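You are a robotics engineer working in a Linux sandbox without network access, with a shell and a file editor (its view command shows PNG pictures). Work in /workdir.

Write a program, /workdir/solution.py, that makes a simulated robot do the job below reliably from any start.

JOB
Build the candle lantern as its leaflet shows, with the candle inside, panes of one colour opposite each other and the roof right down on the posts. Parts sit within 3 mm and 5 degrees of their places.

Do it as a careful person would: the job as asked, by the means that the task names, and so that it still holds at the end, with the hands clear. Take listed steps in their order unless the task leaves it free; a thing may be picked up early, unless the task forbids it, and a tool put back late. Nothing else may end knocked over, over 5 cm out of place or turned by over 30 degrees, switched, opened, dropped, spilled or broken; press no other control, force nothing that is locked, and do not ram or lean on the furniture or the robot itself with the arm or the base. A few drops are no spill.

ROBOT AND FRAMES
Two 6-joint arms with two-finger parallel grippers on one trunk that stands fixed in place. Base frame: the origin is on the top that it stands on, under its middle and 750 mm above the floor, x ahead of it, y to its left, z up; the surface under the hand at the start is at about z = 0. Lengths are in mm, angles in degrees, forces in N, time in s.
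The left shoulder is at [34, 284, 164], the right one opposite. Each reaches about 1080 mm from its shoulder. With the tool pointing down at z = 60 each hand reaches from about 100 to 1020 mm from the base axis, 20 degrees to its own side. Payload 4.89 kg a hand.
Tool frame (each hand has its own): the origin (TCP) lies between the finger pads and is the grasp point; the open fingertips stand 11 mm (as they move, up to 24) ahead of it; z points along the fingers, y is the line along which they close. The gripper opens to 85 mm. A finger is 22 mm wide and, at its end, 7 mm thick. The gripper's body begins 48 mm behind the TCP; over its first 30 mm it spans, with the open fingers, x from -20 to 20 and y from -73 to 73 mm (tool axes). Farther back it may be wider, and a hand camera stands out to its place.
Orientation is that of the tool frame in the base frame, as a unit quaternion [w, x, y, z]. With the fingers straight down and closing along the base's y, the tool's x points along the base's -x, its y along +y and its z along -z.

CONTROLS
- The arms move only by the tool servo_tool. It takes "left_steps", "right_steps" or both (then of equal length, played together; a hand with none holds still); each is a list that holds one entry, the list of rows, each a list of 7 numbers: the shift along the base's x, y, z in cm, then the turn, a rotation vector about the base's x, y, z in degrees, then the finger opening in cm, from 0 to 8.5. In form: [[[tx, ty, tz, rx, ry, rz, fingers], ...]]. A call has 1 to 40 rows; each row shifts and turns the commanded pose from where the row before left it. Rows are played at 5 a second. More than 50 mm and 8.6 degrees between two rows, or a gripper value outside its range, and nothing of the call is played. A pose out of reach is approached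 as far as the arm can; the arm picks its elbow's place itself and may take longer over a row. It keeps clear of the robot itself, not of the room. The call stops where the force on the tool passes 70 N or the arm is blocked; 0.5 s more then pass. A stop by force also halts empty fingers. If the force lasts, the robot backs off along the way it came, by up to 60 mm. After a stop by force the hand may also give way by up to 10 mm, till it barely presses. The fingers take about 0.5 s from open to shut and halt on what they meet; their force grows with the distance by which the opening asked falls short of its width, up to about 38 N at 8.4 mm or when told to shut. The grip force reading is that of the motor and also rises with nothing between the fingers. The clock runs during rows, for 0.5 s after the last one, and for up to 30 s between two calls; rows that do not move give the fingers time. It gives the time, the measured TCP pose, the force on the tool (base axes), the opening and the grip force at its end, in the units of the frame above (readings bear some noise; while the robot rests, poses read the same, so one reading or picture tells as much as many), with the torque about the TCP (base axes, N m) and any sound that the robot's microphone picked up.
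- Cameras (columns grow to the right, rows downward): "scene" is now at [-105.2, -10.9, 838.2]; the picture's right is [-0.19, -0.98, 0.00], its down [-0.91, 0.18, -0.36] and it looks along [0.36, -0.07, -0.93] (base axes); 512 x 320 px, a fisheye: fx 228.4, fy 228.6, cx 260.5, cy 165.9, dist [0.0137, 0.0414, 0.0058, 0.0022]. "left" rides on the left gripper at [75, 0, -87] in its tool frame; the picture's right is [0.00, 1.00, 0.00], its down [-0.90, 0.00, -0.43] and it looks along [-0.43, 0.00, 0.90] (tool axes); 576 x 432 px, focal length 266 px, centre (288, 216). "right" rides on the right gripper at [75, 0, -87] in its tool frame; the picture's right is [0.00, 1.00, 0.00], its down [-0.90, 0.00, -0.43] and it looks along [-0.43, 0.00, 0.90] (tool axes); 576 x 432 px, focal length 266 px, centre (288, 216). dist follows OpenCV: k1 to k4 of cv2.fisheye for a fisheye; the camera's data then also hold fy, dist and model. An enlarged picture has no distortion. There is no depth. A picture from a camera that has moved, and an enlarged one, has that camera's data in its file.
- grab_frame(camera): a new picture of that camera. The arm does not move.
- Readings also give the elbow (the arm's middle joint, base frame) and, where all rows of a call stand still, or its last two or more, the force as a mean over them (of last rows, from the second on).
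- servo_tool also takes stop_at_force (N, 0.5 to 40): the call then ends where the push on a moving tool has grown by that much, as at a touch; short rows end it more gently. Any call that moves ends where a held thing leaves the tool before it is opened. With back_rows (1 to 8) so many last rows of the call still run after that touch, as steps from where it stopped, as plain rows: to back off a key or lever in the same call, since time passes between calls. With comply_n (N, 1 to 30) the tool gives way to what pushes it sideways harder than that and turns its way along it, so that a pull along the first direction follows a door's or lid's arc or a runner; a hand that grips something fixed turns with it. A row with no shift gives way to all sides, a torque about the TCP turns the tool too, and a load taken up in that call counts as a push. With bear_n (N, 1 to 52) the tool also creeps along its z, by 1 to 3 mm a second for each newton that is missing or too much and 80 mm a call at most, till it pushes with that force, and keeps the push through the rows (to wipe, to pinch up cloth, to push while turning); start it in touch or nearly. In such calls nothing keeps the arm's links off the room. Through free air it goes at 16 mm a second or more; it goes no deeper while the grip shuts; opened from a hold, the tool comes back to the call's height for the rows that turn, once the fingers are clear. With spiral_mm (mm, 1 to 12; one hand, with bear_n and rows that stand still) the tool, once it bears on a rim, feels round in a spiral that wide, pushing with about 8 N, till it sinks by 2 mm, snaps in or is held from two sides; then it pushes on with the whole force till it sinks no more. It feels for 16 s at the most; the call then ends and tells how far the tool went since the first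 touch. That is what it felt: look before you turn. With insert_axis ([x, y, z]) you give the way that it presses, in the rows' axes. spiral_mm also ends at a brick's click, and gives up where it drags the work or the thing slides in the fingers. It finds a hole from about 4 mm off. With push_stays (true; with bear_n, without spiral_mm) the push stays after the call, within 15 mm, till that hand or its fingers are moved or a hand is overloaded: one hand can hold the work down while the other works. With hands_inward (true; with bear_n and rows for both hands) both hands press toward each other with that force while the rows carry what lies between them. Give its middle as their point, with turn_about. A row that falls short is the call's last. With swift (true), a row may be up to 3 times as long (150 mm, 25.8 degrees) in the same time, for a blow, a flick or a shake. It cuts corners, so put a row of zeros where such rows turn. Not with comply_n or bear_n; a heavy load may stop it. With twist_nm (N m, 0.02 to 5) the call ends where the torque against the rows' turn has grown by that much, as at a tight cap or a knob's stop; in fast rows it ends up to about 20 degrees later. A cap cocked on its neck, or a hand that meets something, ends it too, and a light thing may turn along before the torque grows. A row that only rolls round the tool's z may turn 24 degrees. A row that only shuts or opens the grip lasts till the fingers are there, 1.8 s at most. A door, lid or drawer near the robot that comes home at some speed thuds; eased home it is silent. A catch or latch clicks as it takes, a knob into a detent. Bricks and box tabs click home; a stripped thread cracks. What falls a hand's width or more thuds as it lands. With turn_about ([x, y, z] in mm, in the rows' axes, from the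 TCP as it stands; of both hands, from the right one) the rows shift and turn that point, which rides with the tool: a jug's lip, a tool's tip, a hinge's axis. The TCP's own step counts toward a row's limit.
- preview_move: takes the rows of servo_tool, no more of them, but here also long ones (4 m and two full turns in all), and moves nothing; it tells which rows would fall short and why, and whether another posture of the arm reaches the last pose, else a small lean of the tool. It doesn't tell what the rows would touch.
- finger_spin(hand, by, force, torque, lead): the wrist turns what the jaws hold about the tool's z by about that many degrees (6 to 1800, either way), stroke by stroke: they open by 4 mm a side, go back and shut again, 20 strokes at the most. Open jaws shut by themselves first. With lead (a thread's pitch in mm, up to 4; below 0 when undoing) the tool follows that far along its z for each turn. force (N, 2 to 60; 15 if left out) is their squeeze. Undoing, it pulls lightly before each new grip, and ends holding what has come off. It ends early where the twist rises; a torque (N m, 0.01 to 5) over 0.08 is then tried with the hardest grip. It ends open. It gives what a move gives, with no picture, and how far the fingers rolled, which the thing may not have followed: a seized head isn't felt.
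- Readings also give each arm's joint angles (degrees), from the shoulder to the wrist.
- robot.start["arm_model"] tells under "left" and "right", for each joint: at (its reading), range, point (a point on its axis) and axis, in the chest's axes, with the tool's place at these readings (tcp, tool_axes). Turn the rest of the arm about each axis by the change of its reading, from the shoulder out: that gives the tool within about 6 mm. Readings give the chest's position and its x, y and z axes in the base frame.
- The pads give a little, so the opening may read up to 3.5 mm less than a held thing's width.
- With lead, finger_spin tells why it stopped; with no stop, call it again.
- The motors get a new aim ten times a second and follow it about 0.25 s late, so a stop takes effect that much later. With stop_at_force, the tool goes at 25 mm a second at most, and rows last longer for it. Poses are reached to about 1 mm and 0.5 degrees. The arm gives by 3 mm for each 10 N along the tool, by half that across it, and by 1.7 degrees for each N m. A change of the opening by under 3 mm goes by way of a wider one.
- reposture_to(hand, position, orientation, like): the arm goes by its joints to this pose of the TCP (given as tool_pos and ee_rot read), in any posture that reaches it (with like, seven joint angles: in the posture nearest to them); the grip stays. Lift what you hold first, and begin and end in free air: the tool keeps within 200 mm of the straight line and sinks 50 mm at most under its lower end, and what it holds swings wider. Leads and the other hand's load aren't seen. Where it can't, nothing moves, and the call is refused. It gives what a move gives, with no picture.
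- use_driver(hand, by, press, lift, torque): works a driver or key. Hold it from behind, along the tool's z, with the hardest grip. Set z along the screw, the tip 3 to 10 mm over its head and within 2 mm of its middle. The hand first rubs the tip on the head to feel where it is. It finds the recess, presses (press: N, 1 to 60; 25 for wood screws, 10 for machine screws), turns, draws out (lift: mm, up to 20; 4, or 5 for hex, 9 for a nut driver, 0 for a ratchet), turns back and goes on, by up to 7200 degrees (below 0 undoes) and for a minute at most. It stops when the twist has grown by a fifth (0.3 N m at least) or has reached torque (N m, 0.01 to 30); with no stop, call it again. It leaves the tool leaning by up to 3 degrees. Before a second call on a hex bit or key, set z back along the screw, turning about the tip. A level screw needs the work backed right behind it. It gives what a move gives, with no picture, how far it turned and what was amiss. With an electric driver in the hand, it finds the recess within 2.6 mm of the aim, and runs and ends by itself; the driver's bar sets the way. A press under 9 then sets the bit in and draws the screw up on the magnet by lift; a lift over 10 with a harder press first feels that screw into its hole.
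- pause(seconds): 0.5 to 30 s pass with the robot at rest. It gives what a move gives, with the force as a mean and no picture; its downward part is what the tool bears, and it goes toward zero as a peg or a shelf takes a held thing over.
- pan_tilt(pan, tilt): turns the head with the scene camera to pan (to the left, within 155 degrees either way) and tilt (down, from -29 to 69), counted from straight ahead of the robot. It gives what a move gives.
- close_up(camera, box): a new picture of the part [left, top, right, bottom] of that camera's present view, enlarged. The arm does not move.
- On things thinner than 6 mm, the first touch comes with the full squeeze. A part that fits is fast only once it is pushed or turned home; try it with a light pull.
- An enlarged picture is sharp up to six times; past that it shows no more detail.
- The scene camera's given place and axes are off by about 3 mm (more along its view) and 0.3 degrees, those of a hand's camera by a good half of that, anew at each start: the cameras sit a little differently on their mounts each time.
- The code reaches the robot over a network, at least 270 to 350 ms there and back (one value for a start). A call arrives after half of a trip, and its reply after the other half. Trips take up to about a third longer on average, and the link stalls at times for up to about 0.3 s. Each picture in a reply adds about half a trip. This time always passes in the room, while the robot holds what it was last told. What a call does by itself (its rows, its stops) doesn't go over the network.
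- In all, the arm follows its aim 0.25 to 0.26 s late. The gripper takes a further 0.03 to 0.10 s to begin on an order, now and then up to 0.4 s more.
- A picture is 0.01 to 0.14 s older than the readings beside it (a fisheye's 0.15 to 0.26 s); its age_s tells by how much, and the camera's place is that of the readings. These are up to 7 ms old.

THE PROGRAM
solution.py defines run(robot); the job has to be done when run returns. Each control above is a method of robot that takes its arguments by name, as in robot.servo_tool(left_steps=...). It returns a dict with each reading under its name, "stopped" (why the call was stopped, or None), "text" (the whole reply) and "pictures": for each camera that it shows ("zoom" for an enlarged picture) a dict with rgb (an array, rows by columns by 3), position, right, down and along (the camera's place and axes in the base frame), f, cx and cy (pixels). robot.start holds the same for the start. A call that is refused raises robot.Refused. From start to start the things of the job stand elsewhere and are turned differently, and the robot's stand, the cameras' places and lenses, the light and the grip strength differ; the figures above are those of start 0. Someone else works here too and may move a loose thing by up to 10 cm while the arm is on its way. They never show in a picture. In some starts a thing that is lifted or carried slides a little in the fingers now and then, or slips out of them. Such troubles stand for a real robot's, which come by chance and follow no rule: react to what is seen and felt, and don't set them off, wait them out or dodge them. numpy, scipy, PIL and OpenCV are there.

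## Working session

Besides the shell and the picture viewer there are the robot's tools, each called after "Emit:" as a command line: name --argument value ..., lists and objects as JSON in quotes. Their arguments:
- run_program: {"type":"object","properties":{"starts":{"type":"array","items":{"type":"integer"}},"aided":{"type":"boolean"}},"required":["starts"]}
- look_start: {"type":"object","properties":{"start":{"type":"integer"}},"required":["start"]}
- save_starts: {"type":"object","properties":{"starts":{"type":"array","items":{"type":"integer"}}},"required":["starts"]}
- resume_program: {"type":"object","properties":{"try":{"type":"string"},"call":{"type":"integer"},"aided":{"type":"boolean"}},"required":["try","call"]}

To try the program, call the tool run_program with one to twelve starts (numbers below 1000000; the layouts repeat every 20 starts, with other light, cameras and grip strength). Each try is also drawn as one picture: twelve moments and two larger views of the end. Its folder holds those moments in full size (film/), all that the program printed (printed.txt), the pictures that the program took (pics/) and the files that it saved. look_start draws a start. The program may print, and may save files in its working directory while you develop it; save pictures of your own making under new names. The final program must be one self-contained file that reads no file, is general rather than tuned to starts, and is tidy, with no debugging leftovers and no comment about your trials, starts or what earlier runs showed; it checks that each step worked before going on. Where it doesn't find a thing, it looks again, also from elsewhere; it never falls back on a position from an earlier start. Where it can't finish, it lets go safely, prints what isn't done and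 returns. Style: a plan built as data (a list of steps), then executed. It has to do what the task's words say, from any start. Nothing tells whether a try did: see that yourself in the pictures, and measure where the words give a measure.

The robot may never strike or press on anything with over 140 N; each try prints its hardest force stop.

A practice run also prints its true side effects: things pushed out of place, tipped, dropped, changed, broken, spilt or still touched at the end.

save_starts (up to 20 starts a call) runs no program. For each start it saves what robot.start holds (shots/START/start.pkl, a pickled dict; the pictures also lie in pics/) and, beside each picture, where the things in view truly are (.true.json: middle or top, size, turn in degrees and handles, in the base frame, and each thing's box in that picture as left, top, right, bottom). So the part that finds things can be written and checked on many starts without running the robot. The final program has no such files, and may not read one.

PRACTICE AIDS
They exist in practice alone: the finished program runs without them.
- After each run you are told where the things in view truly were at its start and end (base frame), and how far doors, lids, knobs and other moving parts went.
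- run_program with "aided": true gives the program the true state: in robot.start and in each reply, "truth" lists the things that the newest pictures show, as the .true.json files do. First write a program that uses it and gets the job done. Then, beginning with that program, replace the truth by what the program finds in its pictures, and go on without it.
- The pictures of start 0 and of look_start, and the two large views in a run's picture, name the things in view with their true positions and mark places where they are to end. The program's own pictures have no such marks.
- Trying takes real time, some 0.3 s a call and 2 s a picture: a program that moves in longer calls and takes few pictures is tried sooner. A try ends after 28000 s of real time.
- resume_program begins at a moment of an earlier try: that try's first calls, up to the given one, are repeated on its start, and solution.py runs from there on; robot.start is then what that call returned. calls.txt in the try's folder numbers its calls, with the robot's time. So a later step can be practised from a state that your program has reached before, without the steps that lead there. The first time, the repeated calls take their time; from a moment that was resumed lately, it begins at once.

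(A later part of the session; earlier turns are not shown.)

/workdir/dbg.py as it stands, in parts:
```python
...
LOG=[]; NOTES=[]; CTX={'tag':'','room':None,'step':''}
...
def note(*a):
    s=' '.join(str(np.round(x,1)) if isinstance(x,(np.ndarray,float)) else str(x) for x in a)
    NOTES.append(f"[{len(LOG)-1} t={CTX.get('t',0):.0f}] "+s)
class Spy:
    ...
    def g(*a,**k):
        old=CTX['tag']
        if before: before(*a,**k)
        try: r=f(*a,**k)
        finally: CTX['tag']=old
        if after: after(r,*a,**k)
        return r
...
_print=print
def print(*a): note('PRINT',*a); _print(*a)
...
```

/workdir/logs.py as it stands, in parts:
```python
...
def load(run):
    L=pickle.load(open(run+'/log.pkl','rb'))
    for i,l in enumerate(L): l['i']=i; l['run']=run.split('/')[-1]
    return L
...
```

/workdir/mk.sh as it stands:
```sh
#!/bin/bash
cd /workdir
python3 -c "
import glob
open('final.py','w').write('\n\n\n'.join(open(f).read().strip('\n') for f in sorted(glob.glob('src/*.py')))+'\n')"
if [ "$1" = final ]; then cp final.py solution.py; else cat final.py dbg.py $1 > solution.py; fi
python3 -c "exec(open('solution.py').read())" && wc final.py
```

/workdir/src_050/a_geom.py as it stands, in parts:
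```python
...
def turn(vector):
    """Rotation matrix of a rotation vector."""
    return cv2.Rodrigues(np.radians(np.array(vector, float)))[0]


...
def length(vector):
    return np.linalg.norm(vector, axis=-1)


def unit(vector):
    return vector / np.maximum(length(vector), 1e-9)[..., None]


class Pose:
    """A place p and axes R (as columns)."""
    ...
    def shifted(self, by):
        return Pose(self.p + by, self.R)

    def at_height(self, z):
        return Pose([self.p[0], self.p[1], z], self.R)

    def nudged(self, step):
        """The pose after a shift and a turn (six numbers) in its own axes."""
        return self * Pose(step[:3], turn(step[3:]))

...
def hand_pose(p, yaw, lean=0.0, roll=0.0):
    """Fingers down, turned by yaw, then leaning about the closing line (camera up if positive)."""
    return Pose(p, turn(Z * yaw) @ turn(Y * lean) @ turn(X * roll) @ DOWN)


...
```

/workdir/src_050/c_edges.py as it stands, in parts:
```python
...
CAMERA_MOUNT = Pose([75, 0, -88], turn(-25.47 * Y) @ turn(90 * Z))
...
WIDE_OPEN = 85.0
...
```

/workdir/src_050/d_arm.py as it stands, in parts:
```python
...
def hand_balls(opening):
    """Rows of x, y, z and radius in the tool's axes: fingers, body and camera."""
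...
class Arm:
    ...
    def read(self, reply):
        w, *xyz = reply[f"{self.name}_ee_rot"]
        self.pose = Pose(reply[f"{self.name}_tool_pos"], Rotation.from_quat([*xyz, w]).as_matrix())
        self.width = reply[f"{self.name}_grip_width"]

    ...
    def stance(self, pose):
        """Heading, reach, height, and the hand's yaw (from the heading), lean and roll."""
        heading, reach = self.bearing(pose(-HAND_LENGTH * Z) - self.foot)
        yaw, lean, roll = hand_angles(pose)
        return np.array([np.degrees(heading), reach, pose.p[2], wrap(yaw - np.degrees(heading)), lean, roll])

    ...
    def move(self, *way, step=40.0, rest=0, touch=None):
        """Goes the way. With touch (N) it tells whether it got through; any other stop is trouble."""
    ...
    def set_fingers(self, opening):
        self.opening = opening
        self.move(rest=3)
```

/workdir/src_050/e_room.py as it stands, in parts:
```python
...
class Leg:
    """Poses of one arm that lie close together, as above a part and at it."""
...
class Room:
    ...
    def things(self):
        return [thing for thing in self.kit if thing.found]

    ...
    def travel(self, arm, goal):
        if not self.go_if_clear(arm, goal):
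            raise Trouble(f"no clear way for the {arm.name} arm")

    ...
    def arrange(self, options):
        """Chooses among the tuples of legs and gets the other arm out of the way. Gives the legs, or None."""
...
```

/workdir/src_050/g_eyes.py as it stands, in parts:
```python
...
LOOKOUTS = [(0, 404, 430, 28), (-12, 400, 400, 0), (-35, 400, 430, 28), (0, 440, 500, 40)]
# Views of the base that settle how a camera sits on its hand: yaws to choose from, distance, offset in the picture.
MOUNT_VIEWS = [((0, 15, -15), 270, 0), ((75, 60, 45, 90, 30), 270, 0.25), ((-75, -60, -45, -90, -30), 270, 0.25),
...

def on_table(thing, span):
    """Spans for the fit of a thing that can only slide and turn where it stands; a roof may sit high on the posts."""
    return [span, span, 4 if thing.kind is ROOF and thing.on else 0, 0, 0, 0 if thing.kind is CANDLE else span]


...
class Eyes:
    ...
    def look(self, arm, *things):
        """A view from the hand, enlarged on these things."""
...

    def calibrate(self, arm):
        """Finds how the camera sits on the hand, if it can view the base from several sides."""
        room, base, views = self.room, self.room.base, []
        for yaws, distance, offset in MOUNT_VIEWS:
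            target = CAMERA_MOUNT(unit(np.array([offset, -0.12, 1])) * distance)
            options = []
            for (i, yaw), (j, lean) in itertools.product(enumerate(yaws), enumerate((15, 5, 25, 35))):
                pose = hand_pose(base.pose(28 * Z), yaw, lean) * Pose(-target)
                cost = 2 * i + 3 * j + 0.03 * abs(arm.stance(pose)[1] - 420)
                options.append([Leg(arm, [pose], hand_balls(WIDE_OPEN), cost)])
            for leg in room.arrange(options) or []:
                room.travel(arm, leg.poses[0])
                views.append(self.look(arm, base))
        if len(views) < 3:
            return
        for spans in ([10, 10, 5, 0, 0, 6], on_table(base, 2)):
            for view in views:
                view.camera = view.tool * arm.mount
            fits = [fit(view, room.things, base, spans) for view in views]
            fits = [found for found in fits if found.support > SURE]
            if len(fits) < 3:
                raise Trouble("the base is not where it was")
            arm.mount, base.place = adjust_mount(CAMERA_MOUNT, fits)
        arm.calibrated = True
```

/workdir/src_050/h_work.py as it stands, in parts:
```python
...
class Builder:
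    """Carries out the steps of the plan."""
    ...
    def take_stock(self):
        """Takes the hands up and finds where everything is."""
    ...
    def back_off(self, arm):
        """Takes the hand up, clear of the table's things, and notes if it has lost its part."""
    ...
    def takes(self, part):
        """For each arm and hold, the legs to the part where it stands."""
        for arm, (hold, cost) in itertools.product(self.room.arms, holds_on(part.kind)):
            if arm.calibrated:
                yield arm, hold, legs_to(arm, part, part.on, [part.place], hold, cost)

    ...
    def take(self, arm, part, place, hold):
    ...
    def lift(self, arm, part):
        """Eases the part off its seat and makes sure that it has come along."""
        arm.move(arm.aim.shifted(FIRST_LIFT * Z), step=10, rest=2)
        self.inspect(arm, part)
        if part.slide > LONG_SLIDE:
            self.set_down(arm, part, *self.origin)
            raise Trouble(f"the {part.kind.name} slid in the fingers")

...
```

```bash
cd /workdir && sed -n 345,420p runs/051_start1052/calls.txt | tr '\n' ';'; echo; ls runs/051_start1052/pics | grep png | tail -52 | tr '\n' ' '; ls runs | tail -70 | tr '\n' ' '; cat layouts.txt | head -30
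```

```text
345 523.7 s servo_tool;346 525.2 s servo_tool;347 525.6 s close_up;348 528.5 s servo_tool;349 530.2 s servo_tool;350 531.7 s servo_tool;351 532.0 s close_up;352 534.0 s servo_tool;353 535.7 s servo_tool;354 536.0 s preview_move;355 537.1 s servo_tool;356 537.5 s preview_move;357 540.6 s servo_tool;358 542.0 s pan_tilt;359 542.5 s preview_move;360 545.0 s servo_tool;361 545.4 s preview_move;362 549.5 s servo_tool;363 549.9 s grab_frame;364 550.5 s grab_frame;365 551.1 s close_up;366 553.1 s preview_move;367 555.6 s servo_tool;368 556.0 s preview_move;369 558.4 s servo_tool;370 558.8 s grab_frame;371 559.4 s grab_frame;372 559.9 s close_up;373 562.9 s preview_move;374 565.4 s servo_tool;375 565.8 s grab_frame;376 566.4 s grab_frame;377 566.9 s close_up;378 571.0 s preview_move;379 573.7 s servo_tool;380 574.0 s preview_move;381 576.7 s servo_tool;382 577.1 s grab_frame;383 577.7 s grab_frame;384 578.3 s close_up;385 583.7 s preview_move;386 584.8 s servo_tool;387 585.3 s preview_move;388 586.4 s servo_tool;389 587.7 s pan_tilt;390 588.1 s preview_move;391 590.0 s servo_tool;392 590.4 s preview_move;393 592.3 s servo_tool;394 592.6 s grab_frame;395 593.2 s grab_frame;396 593.8 s close_up;397 595.8 s preview_move;398 598.2 s servo_tool;399 598.6 s preview_move;400 601.1 s servo_tool;401 601.5 s grab_frame;402 602.1 s grab_frame;403 602.7 s close_up;404 605.5 s preview_move;405 608.0 s servo_tool;406 608.5 s grab_frame;407 609.0 s grab_frame;408 609.6 s close_up;409 613.8 s preview_move;410 616.5 s servo_tool;411 616.9 s preview_move;412 619.6 s servo_tool;413 620.0 s grab_frame;414 620.5 s grab_frame;415 621.1 s close_up;416 626.3 s preview_move;417 627.4 s servo_tool;418 627.7 s preview_move;419 628.8 s servo_tool;420 630.2 s pan_tilt;
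329_zoom.png 343_left.png 344_right.png 345_zoom.png 351_zoom.png 356_zoom.png 359_zoom.png 372_left.png 373_right.png 374_zoom.png 379_left.png 380_right.png 381_zoom.png 386_zoom.png 392_zoom.png 396_zoom.png 408_left.png 410_right.png 411_zoom.png 416_left.png 417_right.png 418_zoom.png 421_left.png 422_right.png 423_zoom.png 428_left.png 429_right.png 430_zoom.png 441_left.png 442_right.png 443_zoom.png 448_left.png 449_right.png 450_zoom.png 453_left.png 454_right.png 455_zoom.png 461_left.png 462_right.png 463_zoom.png 473_left.png 474_right.png 475_zoom.png 480_left.png 481_right.png 482_zoom.png 486_left.png 487_right.png 488_zoom.png 493_left.png 494_right.png 495_zoom.png 033_start1023 034_start1019 035_start219 035_start224 035_start233 036_start219 036_start224 036_start236 037_start222 037_start227 037_start236 037_start241 038_start241 038_start243 038_start250 038_start255 039_start245 039_start254 040_start245 040_start249 040_start254 040_start257 041_start236 041_start252 041_start254 041_start258 042_start1024 042_start1025 042_start1026 042_start1027 042_start1028 042_start1029 042_start1030 042_start1031 042_start1032 042_start1033 042_start1034 042_start1035 043_start1031 044_start1031 045_start1031 046_start1031 047_start1031 048_start1031 048_start202 048_start205 049_start1031 049_start143 049_start202 049_start205 050_start1036 050_start1037 050_start1038 050_start1039 050_start1040 050_start1041 050_start1042 050_start1043 050_start1044 050_start1045 050_start1046 050_start1047 051_start1048 051_start1049 051_start1050 051_start1051 051_start1052 051_start1053 051_start1054 051_start1055 --- 0 [525.8, 195.5, 343.5] [566.5, -417.9, 296.8] [-11.2, 68.8] [-105.2  -10.9  838.2] [0.1, -0.2, 163.7]
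   lantern base [313, -35, 14] [116, 116, 28] 158.0 
   lantern post [357, 99, 69] [18, 18, 119] -91.0 
   lantern post [358, 159, 69] [18, 18, 119] -91.0 
   lantern post [298, 159, 69] [18, 18, 119] -91.0 
   lantern post [297, 99, 69] [18, 18, 119] -91.0 
   lantern pane [225, -298, 56] [70, 3, 96] -82.0 
   lantern pane [320, -286, 56] [70, 3, 96] -82.0 
   lantern pane [272, -292, 56] [70, 3, 96] -82.0 
   lantern candle [188, -136, 28] [40, 40, 55] -6.0 
   lantern roof [154, 138, 32] [107, 107, 64] 171.0 
   wick rod [369, 366, 71] [15, 15, 126] 90.0 
   lantern leaflet [595, -35, 133] [420, 193, 265] -89.0 
   wick rod [313, 368, 71] [15, 15, 126] 90.0 
   wick rod [367, 422, 71] [15, 15, 126] 90.0 
   post block [328, 129, 14] [104, 104, 28] -91.0 
   rod block [340, 395, 20] [100, 100, 40] -90.0 
--- 1 [474.3, 16.1, 285.5] [518.7, -474.7, 277.0] [11.9, 68.8] [-105.3   11.5  838.2] [0.0, -0.1, 164.1]
   lantern base [224, -156, 14] [116, 116, 28] 69.0 
   lantern post [409, 89, 69] [18, 18, 119] -99.0 
   lantern post [418, 148, 69] [18, 18, 119] -99.0 
   lantern post [359, 157, 69] [18, 18, 119] -99.0 
   lantern post [349, 98, 69] [18, 18, 119] -99.0 
   lantern pane [325, -327, 56] [70, 3, 96] -67.0 
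   lantern pane [280, -345, 56] [70, 3, 96] -67.0 
   lantern candle [22, -205, 28] [40, 40, 55] -174.0 
   lantern roof [244, 40, 32] [107, 107, 64] -174.0 
   lantern leaflet [509, -206, 133] [420, 193, 265] -81.0 
   post block [384, 123, 14] [104, 104, 28] -99.0 
   pane block [258, -354, 13] [92, 192, 26] -67.0 
```

```bash
cd /workdir && grep -l "left the tool\|has left the fingers" runs/*/printed.txt | while read f; do echo "== $f"; head -8 $f | cut -c1-150; done | tail -120; echo; grep -h "slid in" runs/04[5-9]*/printed.txt runs/05*/printed.txt | sort | uniq -c
```

```text
== runs/030_start1008/printed.txt
blue pane 2 between the posts: the right arm stopped short: stopped in row 5 (right hand): the held thing left the tool; the commanded pose is now the
blue pane 2 between the posts: cannot find the pane
blue pane 2 between the posts: cannot find the pane
blue pane 2 between the posts: cannot find the pane
blue pane 2 between the posts: cannot find the pane
blue pane 2 between the posts: cannot find the pane
Giving up, as it failed 6 times. Not done: blue pane 2 between the posts; roof down on the posts
== runs/032_start1008/printed.txt
[284.6, -287.0, 119.0] 2.8 35.5 [([285.0, -288.0, 81.0], 0)]
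t: 633.2
left_tool_pos: [457.9, 284.4, 400.6]
left_ee_rot: [-0.002, 0.002, 1.0, 0.0]
left_force: [0.5, -0.1, -0.2]
left_torque: [-0.02, 0.01, 0.02]
left_grip_width: 85.5
left_grasp_force: 0.0
== runs/033_start1019/printed.txt
roof down on the posts: the roof does not go into its seat
roof down on the posts: the roof does not go into its seat
roof down on the posts: the roof has left the fingers
roof down on the posts: the base is not where it was
roof down on the posts: the base is not where it was
roof down on the posts: the base is not where it was
Giving up, as it failed 6 times. Not done: roof down on the posts
== runs/033_start1023/printed.txt
roof down on the posts: the left arm stopped short: stopped in row 6 (left hand): the held thing left the tool; the commanded pose is now the measured
The lantern is built.
== runs/037_start227/printed.txt
candle into the round recess: the candle does not go into its seat
candle into the round recess: forced check failure
post 2 into a corner socket: the post does not go into its seat
post 3 into a corner socket: forced check failure
post 4 into a corner socket: the base is not where it was
amber pane 2 between the posts: the pane does not go into its seat
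blue pane 1 between the posts: forced check failure
blue pane 2 between the posts: the base is not where it was
== runs/038_start241/printed.txt
candle into the round recess: the base is not where it was
post 1 into a corner socket: the post block is not where it was
post 2 into a corner socket: the base is not where it was
post 3 into a corner socket: the post block is not where it was
amber pane 1 between the posts: the pane rack is not where it was
amber pane 1 between the posts: no arm had room for it
amber pane 2 between the posts: the base is not where it was
blue pane 1 between the posts: the pane rack is not where it was
== runs/039_start245/printed.txt
candle into the round recess: the candle has left the fingers
candle into the round recess: forced loss in the lantern
post 2 into a corner socket: the post has left the fingers
post 3 into a corner socket: forced loss in the lantern
amber pane 1 between the posts: the pane has left the fingers
amber pane 1 between the posts: the fingers missed the pane
amber pane 2 between the posts: forced loss in the lantern
blue pane 1 between the posts: forced loss in the lantern
== runs/039_start254/printed.txt
candle into the round recess: the candle has left the fingers
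candle into the round recess: forced loss in the lantern
post 2 into a corner socket: the post has left the fingers
post 3 into a corner socket: forced loss in the lantern
amber pane 1 between the posts: the pane has left the fingers
amber pane 2 between the posts: forced loss in the lantern
amber pane 2 between the posts: the fingers missed the pane
amber pane 2 between the posts: the fingers missed the pane
== runs/040_start245/printed.txt
candle into the round recess: the candle has left the fingers
candle into the round recess: forced loss in the lantern
post 2 into a corner socket: the post has left the fingers
post 3 into a corner socket: forced loss in the lantern
amber pane 1 between the posts: the pane has left the fingers
amber pane 2 between the posts: forced loss in the lantern
blue pane 1 between the posts: forced loss in the lantern
blue pane 2 between the posts: the pane has left the fingers
== runs/040_start249/printed.txt
candle into the round recess: the candle has left the fingers
candle into the round recess: the candle has moved
candle into the round recess: forced loss in the lantern
post 2 into a corner socket: the post has left the fingers
post 3 into a corner socket: forced loss in the lantern
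amber pane 1 between the posts: the pane has left the fingers
amber pane 2 between the posts: forced loss in the lantern
amber pane 2 between the posts: the fingers missed the pane
== runs/040_start254/printed.txt
candle into the round recess: the candle has left the fingers
candle into the round recess: forced loss in the lantern
post 2 into a corner socket: the post has left the fingers
post 3 into a corner socket: forced loss in the lantern
amber pane 1 between the posts: the pane has left the fingers
amber pane 2 between the posts: forced loss in the lantern
blue pane 1 between the posts: forced loss in the lantern
blue pane 2 between the posts: the pane has left the fingers
== runs/040_start257/printed.txt
candle into the round recess: the candle has left the fingers
candle into the round recess: forced loss in the lantern
post 2 into a corner socket: the post has left the fingers
post 3 into a corner socket: forced loss in the lantern
amber pane 1 between the posts: the pane has left the fingers
amber pane 2 between the posts: forced loss in the lantern
blue pane 1 between the posts: forced loss in the lantern
blue pane 2 between the posts: the pane has left the fingers
== runs/042_start1033/printed.txt
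blue pane 2 between the posts: the pane slid in the fingers
roof down on the posts: the right arm stopped short: stopped in row 6 (right hand): the held thing left the tool; the commanded pose is now the measur
The lantern is built.
== runs/050_start1038/printed.txt
roof down on the posts: the right arm stopped short: stopped in row 6 (right hand): the held thing left the tool; the commanded pose is now the measur
The lantern is built.
== runs/050_start1044/printed.txt
amber pane 1 between the posts: the right arm stopped short: stopped in row 5 (right hand): the held thing left the tool; the commanded pose is now th
The lantern is built.
== runs/051_start1052/printed.txt
amber pane 2 between the posts: the right arm stopped short: stopped in row 1 (right hand): the held thing left the tool; the commanded pose is now th
amber pane 2 between the posts: the fingers missed the pane
amber pane 2 between the posts: the fingers missed the pane
amber pane 2 between the posts: cannot find the pane
amber pane 2 between the posts: cannot find the pane
amber pane 2 between the posts: cannot find the pane
Giving up, as it failed 6 times. Not done: amber pane 2 between the posts; blue pane 1 between the posts; blue pane 2 between the posts; roof down on 

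      2 amber pane 2 between the posts: the pane slid in the fingers
      2 candle into the round recess: the candle slid in the fingers
```

```bash
cd /workdir && sed -n 285,325p runs/051_start1052/calls.txt | tr '\n' ';'; echo; ls runs/051_start1052/pics | grep png | tail -64 | head -14 | tr '\n' ' '
cat > sheet.py <<'E'
import sys,cv2,numpy as np
out,cols,scale=sys.argv[1],int(sys.argv[2]),float(sys.argv[3]); fs=sys.argv[4:]
W,H=int(576*scale),int(432*scale); ims=[]
for f in fs:
    im=cv2.resize(cv2.imread(f),(W,H),interpolation=cv2.INTER_AREA); cv2.putText(im,'/'.join(f.split('/')[1::2])[-26:-4],(4,14),0,0.45,(0,255,255),1); ims.append(im)
while len(ims)%cols: ims.append(np.zeros_like(ims[0]))
cv2.imwrite(out,np.vstack([np.hstack(ims[i:i+cols]) for i in range(0,len(ims),cols)]))
E
python3 sheet.py /tmp/a.png 3 0.75 $(ls runs/051_start1052/pics/*.png | tail -56 | head -12 | grep -v left| head -9); cat runs/032_start1008/printed.txt | cut -c1-200 | grep -v "^left_\|^chest\|^head" | head -70
```

```text
285 442.2 s servo_tool;286 444.1 s servo_tool;287 444.5 s close_up;288 445.1 s preview_move;289 447.0 s servo_tool;290 447.4 s preview_move;291 448.5 s servo_tool;292 448.9 s preview_move;293 449.9 s servo_tool;294 450.3 s preview_move;295 452.2 s servo_tool;296 453.6 s pan_tilt;297 454.0 s preview_move;298 456.3 s servo_tool;299 456.7 s preview_move;300 460.8 s servo_tool;301 461.2 s grab_frame;302 461.8 s grab_frame;303 462.4 s close_up;304 464.4 s preview_move;305 464.8 s preview_move;306 465.2 s preview_move;307 469.1 s servo_tool;308 469.5 s close_up;309 472.8 s servo_tool;310 474.4 s servo_tool;311 475.9 s servo_tool;312 477.4 s servo_tool;313 477.8 s close_up;314 480.8 s servo_tool;315 482.4 s servo_tool;316 482.9 s close_up;317 484.8 s servo_tool;318 486.4 s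 servo_tool;319 486.8 s preview_move;320 487.9 s servo_tool;321 488.2 s preview_move;322 491.4 s servo_tool;323 492.8 s pan_tilt;324 493.1 s preview_move;325 494.9 s servo_tool;
255_zoom.png 270_zoom.png 275_zoom.png 278_zoom.png 282_zoom.png 286_zoom.png 291_zoom.png 295_zoom.png 309_zoom.png 316_zoom.png 320_zoom.png 325_zoom.png 329_zoom.png 343_left.png [284.6, -287.0, 119.0] 2.8 35.5 [([285.0, -288.0, 81.0], 0)]
t: 633.2
right_tool_pos: [284.9, -288.6, 243.4]
right_ee_rot: [-0.001, 0.523, 0.852, 0.004]
right_force: [-0.8, -0.1, 0.6]
right_torque: [0.03, 0.01, -0.04]
right_grip_width: 0.3
right_grasp_force: 30.0
right_joint angles: [-1.1, -39.5, 0.0, 130.5, 91.2, 89.6, 62.0]
right_elbow: [-209.8, -408.6, 492.3]
right joints allow a turn about the tool's z of: [110.0, -230.0]
stopped in row 5 (right hand): the held thing left the tool; the commanded pose is now the measured one
[([283.0, -279.0, 63.0], 14)]
0.3 [([283.0, -279.0, 63.0], 14)]
```

View /tmp/a.png

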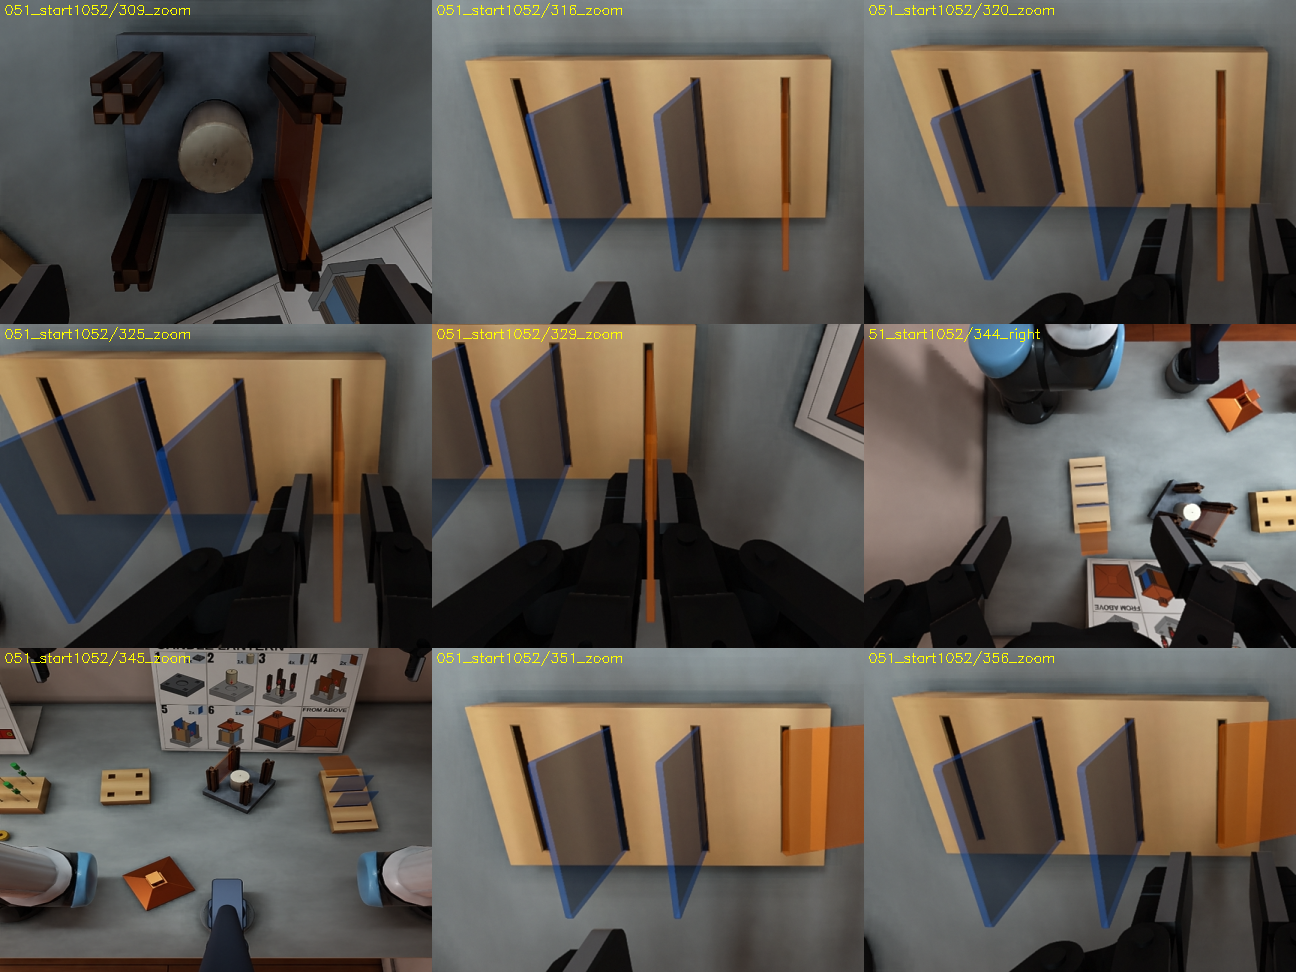

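```bash
cd /workdir && grep -H "left the tool" runs/*/notes.txt runs/*/printed.txt 2>/dev/null | cut -c1-140 | awk -F: '!s[$1]++' ; echo; grep -H "slid in" runs/*/printed.txt | cut -c6-120 | sed 's/printed.txt://' ; echo; python3 - <<'E'
import json,glob
f=sorted(glob.glob('shots/*/pics/*scene.true.json')+glob.glob('start0/pics/*.true.json'))
print(len(f))
if f:
    d=json.load(open(f[0])); d=d if isinstance(d,list) else d.get('things',d)
    for u in d:
        if 'pane' in str(u)[:60]: print(u); break
E
cat logs.py | head -50; ls runs/*/log.pkl | wc -l; nproc; free -g | head -2
```

```text
runs/037_start227/notes.txt:[155 t=1336] STOPPED stopped in row 6 (left hand): the held thing left the tool; the commanded pose is now the m
runs/038_start241/notes.txt:[112 t=945] STOPPED stopped in row 1 (right hand): the held thing left the tool; the commanded pose is now the m
runs/030_start1008/printed.txt:blue pane 2 between the posts: the right arm stopped short: stopped in row 5 (right hand): the held thing lef
runs/032_start1008/printed.txt:stopped in row 5 (right hand): the held thing left the tool; the commanded pose is now the measured one
runs/033_start1023/printed.txt:roof down on the posts: the left arm stopped short: stopped in row 6 (left hand): the held thing left the too
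runs/037_start227/printed.txt:roof down on the posts: the left arm stopped short: stopped in row 6 (left hand): the held thing left the tool
runs/038_start241/printed.txt:roof down on the posts: the left arm stopped short: stopped in row 1 (right hand): the held thing left the too
runs/042_start1033/printed.txt:roof down on the posts: the right arm stopped short: stopped in row 6 (right hand): the held thing left the t
runs/050_start1038/printed.txt:roof down on the posts: the right arm stopped short: stopped in row 6 (right hand): the held thing left the t
runs/050_start1044/printed.txt:amber pane 1 between the posts: the right arm stopped short: stopped in row 5 (right hand): the held thing le
runs/051_start1052/printed.txt:amber pane 2 between the posts: the right arm stopped short: stopped in row 1 (right hand): the held thing le

023_start110/candle into the round recess: the candle slid in the fingers
023_start112/post 1 into a corner socket: the post slid in the fingers
024_start133/blue pane 1 between the posts: the pane slid in the fingers
024_start133/blue pane 1 between the posts: the pane slid in the fingers
024_start143/blue pane 2 between the posts: the pane slid in the fingers
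025_start151/amber pane 2 between the posts: the pane slid in the fingers
026_start143/amber pane 1 between the posts: the pane slid in the fingers
029_start200/blue pane 2 between the posts: the pane slid in the fingers
029_start201/amber pane 2 between the posts: the pane slid in the fingers
029_start201/blue pane 1 between the posts: the pane slid in the fingers
030_start1010/blue pane 1 between the posts: the pane slid in the fingers
033_start1015/blue pane 1 between the posts: the pane slid in the fingers
033_start1015/blue pane 2 between the posts: the pane slid in the fingers
037_start241/blue pane 2 between the posts: the pane slid in the fingers
040_start249/blue pane 1 between the posts: the pane slid in the fingers
041_start252/blue pane 2 between the posts: the pane slid in the fingers
042_start1033/blue pane 2 between the posts: the pane slid in the fingers
050_start1045/candle into the round recess: the candle slid in the fingers
051_start1048/candle into the round recess: the candle slid in the fingers
051_start1048/amber pane 2 between the posts: the pane slid in the fingers
051_start1054/amber pane 2 between the posts: the pane slid in the fingers

25
{'name': 'lantern pane', 'centre': [225.0, -298.0, 56.0], 'size': [70.0, 3.0, 96.0], 'yaw': -82.0, 'tilt': 0, 'foot_top_z': [8.0, 104.0], 'box': [308, 140, 327, 154]}
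import pickle,cv2,numpy as np,glob,re
from PIL import Image
def load(run):
    L=pickle.load(open(run+'/log.pkl','rb'))
    for i,l in enumerate(L): l['i']=i; l['run']=run.split('/')[-1]
    return L
def rgb(l): return cv2.imdecode(l['pic']['png'],1)
def sheet(ims,nc,out='pics/a.png',size=(576,432),labels=None):
    o=[]
    for k,im in enumerate(ims):
        im=cv2.resize(im,size,interpolation=cv2.INTER_AREA) if size else im.copy()
        if labels: cv2.putText(im,labels[k],(5,16),0,.5,(255,255,0),1)
        o.append(im)
    while len(o)%nc: o.append(o[0]*0)
    Image.fromarray(np.vstack([np.hstack(o[k:k+nc]) for k in range(0,len(o),nc)])).save(out)
RUNS=sorted(glob.glob('runs/011_*')+glob.glob('runs/014_*'))
SURVEYS=sorted(r for r in glob.glob('runs/015_*')+glob.glob('runs/016_*') if '36' not in r)
128
2
               total        used        free      shared  buff/cache   available
Mem:               3           0           3           0           0           3
```

```bash
cd /workdir && cat ed.py | head -20; python3 - <<'E'
import re
p='src/g_eyes.py'; s=open(p).read()
old=s[s.index('    def calibrate(self, arm):'):s.index('        if len(views) < 3:')]
new='''    def views_round(self, arm, point, *things):
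        """Views of a point from several sides, as far as there is room; enlarged on these things."""
        views = []
        for yaws, distance, offset in ROUND_VIEWS:
            target = CAMERA_MOUNT(unit(np.array([offset, -0.12, 1])) * distance)
            options = []
            for (i, yaw), (j, lean) in itertools.product(enumerate(yaws), enumerate((15, 5, 25, 35))):
                pose = hand_pose(point, yaw, lean) * Pose(-target)
                cost = 2 * i + 3 * j + 0.03 * abs(arm.stance(pose)[1] - 420)
                options.append([Leg(arm, [pose], hand_balls(WIDE_OPEN), cost)])
            for leg in self.room.arrange(options) or []:
                self.room.travel(arm, leg.poses[0])
                views.append(self.look(arm, *things))
        return views

    def calibrate(self, arm):
        """Finds how the camera sits on the hand, if it can view the base from several sides."""
        room, base = self.room, self.room.base
        views = self.views_round(arm, base.pose(28 * Z), base)
'''
s=s.replace(old,new)
old=s[s.index('# Views of the base that settle'):s.index('def on_table')]
new='''# Close views of one point from several sides: yaws to choose from, distance, offset in the picture.
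ROUND_VIEWS = [((0, 15, -15), 270, 0), ((75, 60, 45, 90, 30), 270, 0.25), ((-75, -60, -45, -90, -30), 270, 0.25),
               ((0, 15, -15), 250, -0.35)]


'''
s=s.replace(old,new); open(p,'w').write(s)
E
cat > x_fall.py <<'E'
# data: panes are let go above the rack and then looked at
def _run(robot):
    b=Builder(robot); room=b.room; b.take_stock(); rack=room.kit[2]
    rng=np.random.default_rng(int(abs(robot.start['left_force'][0])*1000+robot.start['left_tool_pos'][0]*10))
    for colour in ('amber','blue'):
        CTX['step']=colour
        parts=[p for p in room.kit if p.colour==colour]
        part=parts[rng.integers(2)] if colour=='amber' else max(parts,key=lambda p:length(p.pose.p-at))
        legs=room.arrange([[leg] for *_,legs in b.takes(part) for leg in legs])
        at=part.pose.p
        if not legs: continue
        arm=legs[0].arm
        b.take(arm,part,*legs[0].note); b.lift(arm,part)
        arm.move(arm.aim.shifted(rng.uniform(10,125)*Z))
        if rng.random()<0.3:
            arm.move(arm.aim.at_height(230)); g=arm.aim.shifted([*rng.uniform(-10,40,2),0]); arm.move(Pose(g.p,turn(Z*rng.uniform(-30,30))@g.R))
        else: arm.move(arm.aim.nudged([0,rng.choice([-1,1])*rng.uniform(1.5,4),0,rng.uniform(-1,1),0,rng.uniform(-2,2)]))
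        arm.set_fingers(30); arm.move(arm.aim.shifted(40*Z),rest=4); part.on=part.place=None
        b.back_off(arm)
        CTX['tag']='fallen'; note('FELL',colour,at)
        b.eyes.views_round(arm,at*[1,1,0]+28*Z); CTX['tag']=''
        u=[u for u in LOG[-1]['truth'] if u['name']=='lantern pane' and u['tilt']>4]
        _print(colour,[(v['centre'],v['yaw'],v['tilt']) for v in u])
E
./mk.sh x_fall.py
```

```text
def sub(f,a,b,n=1):
    s=open(f).read(); assert a in s,(f,a); open(f,'w').write(s.replace(a,b,n))
 1408  8697 70764 final.py
```

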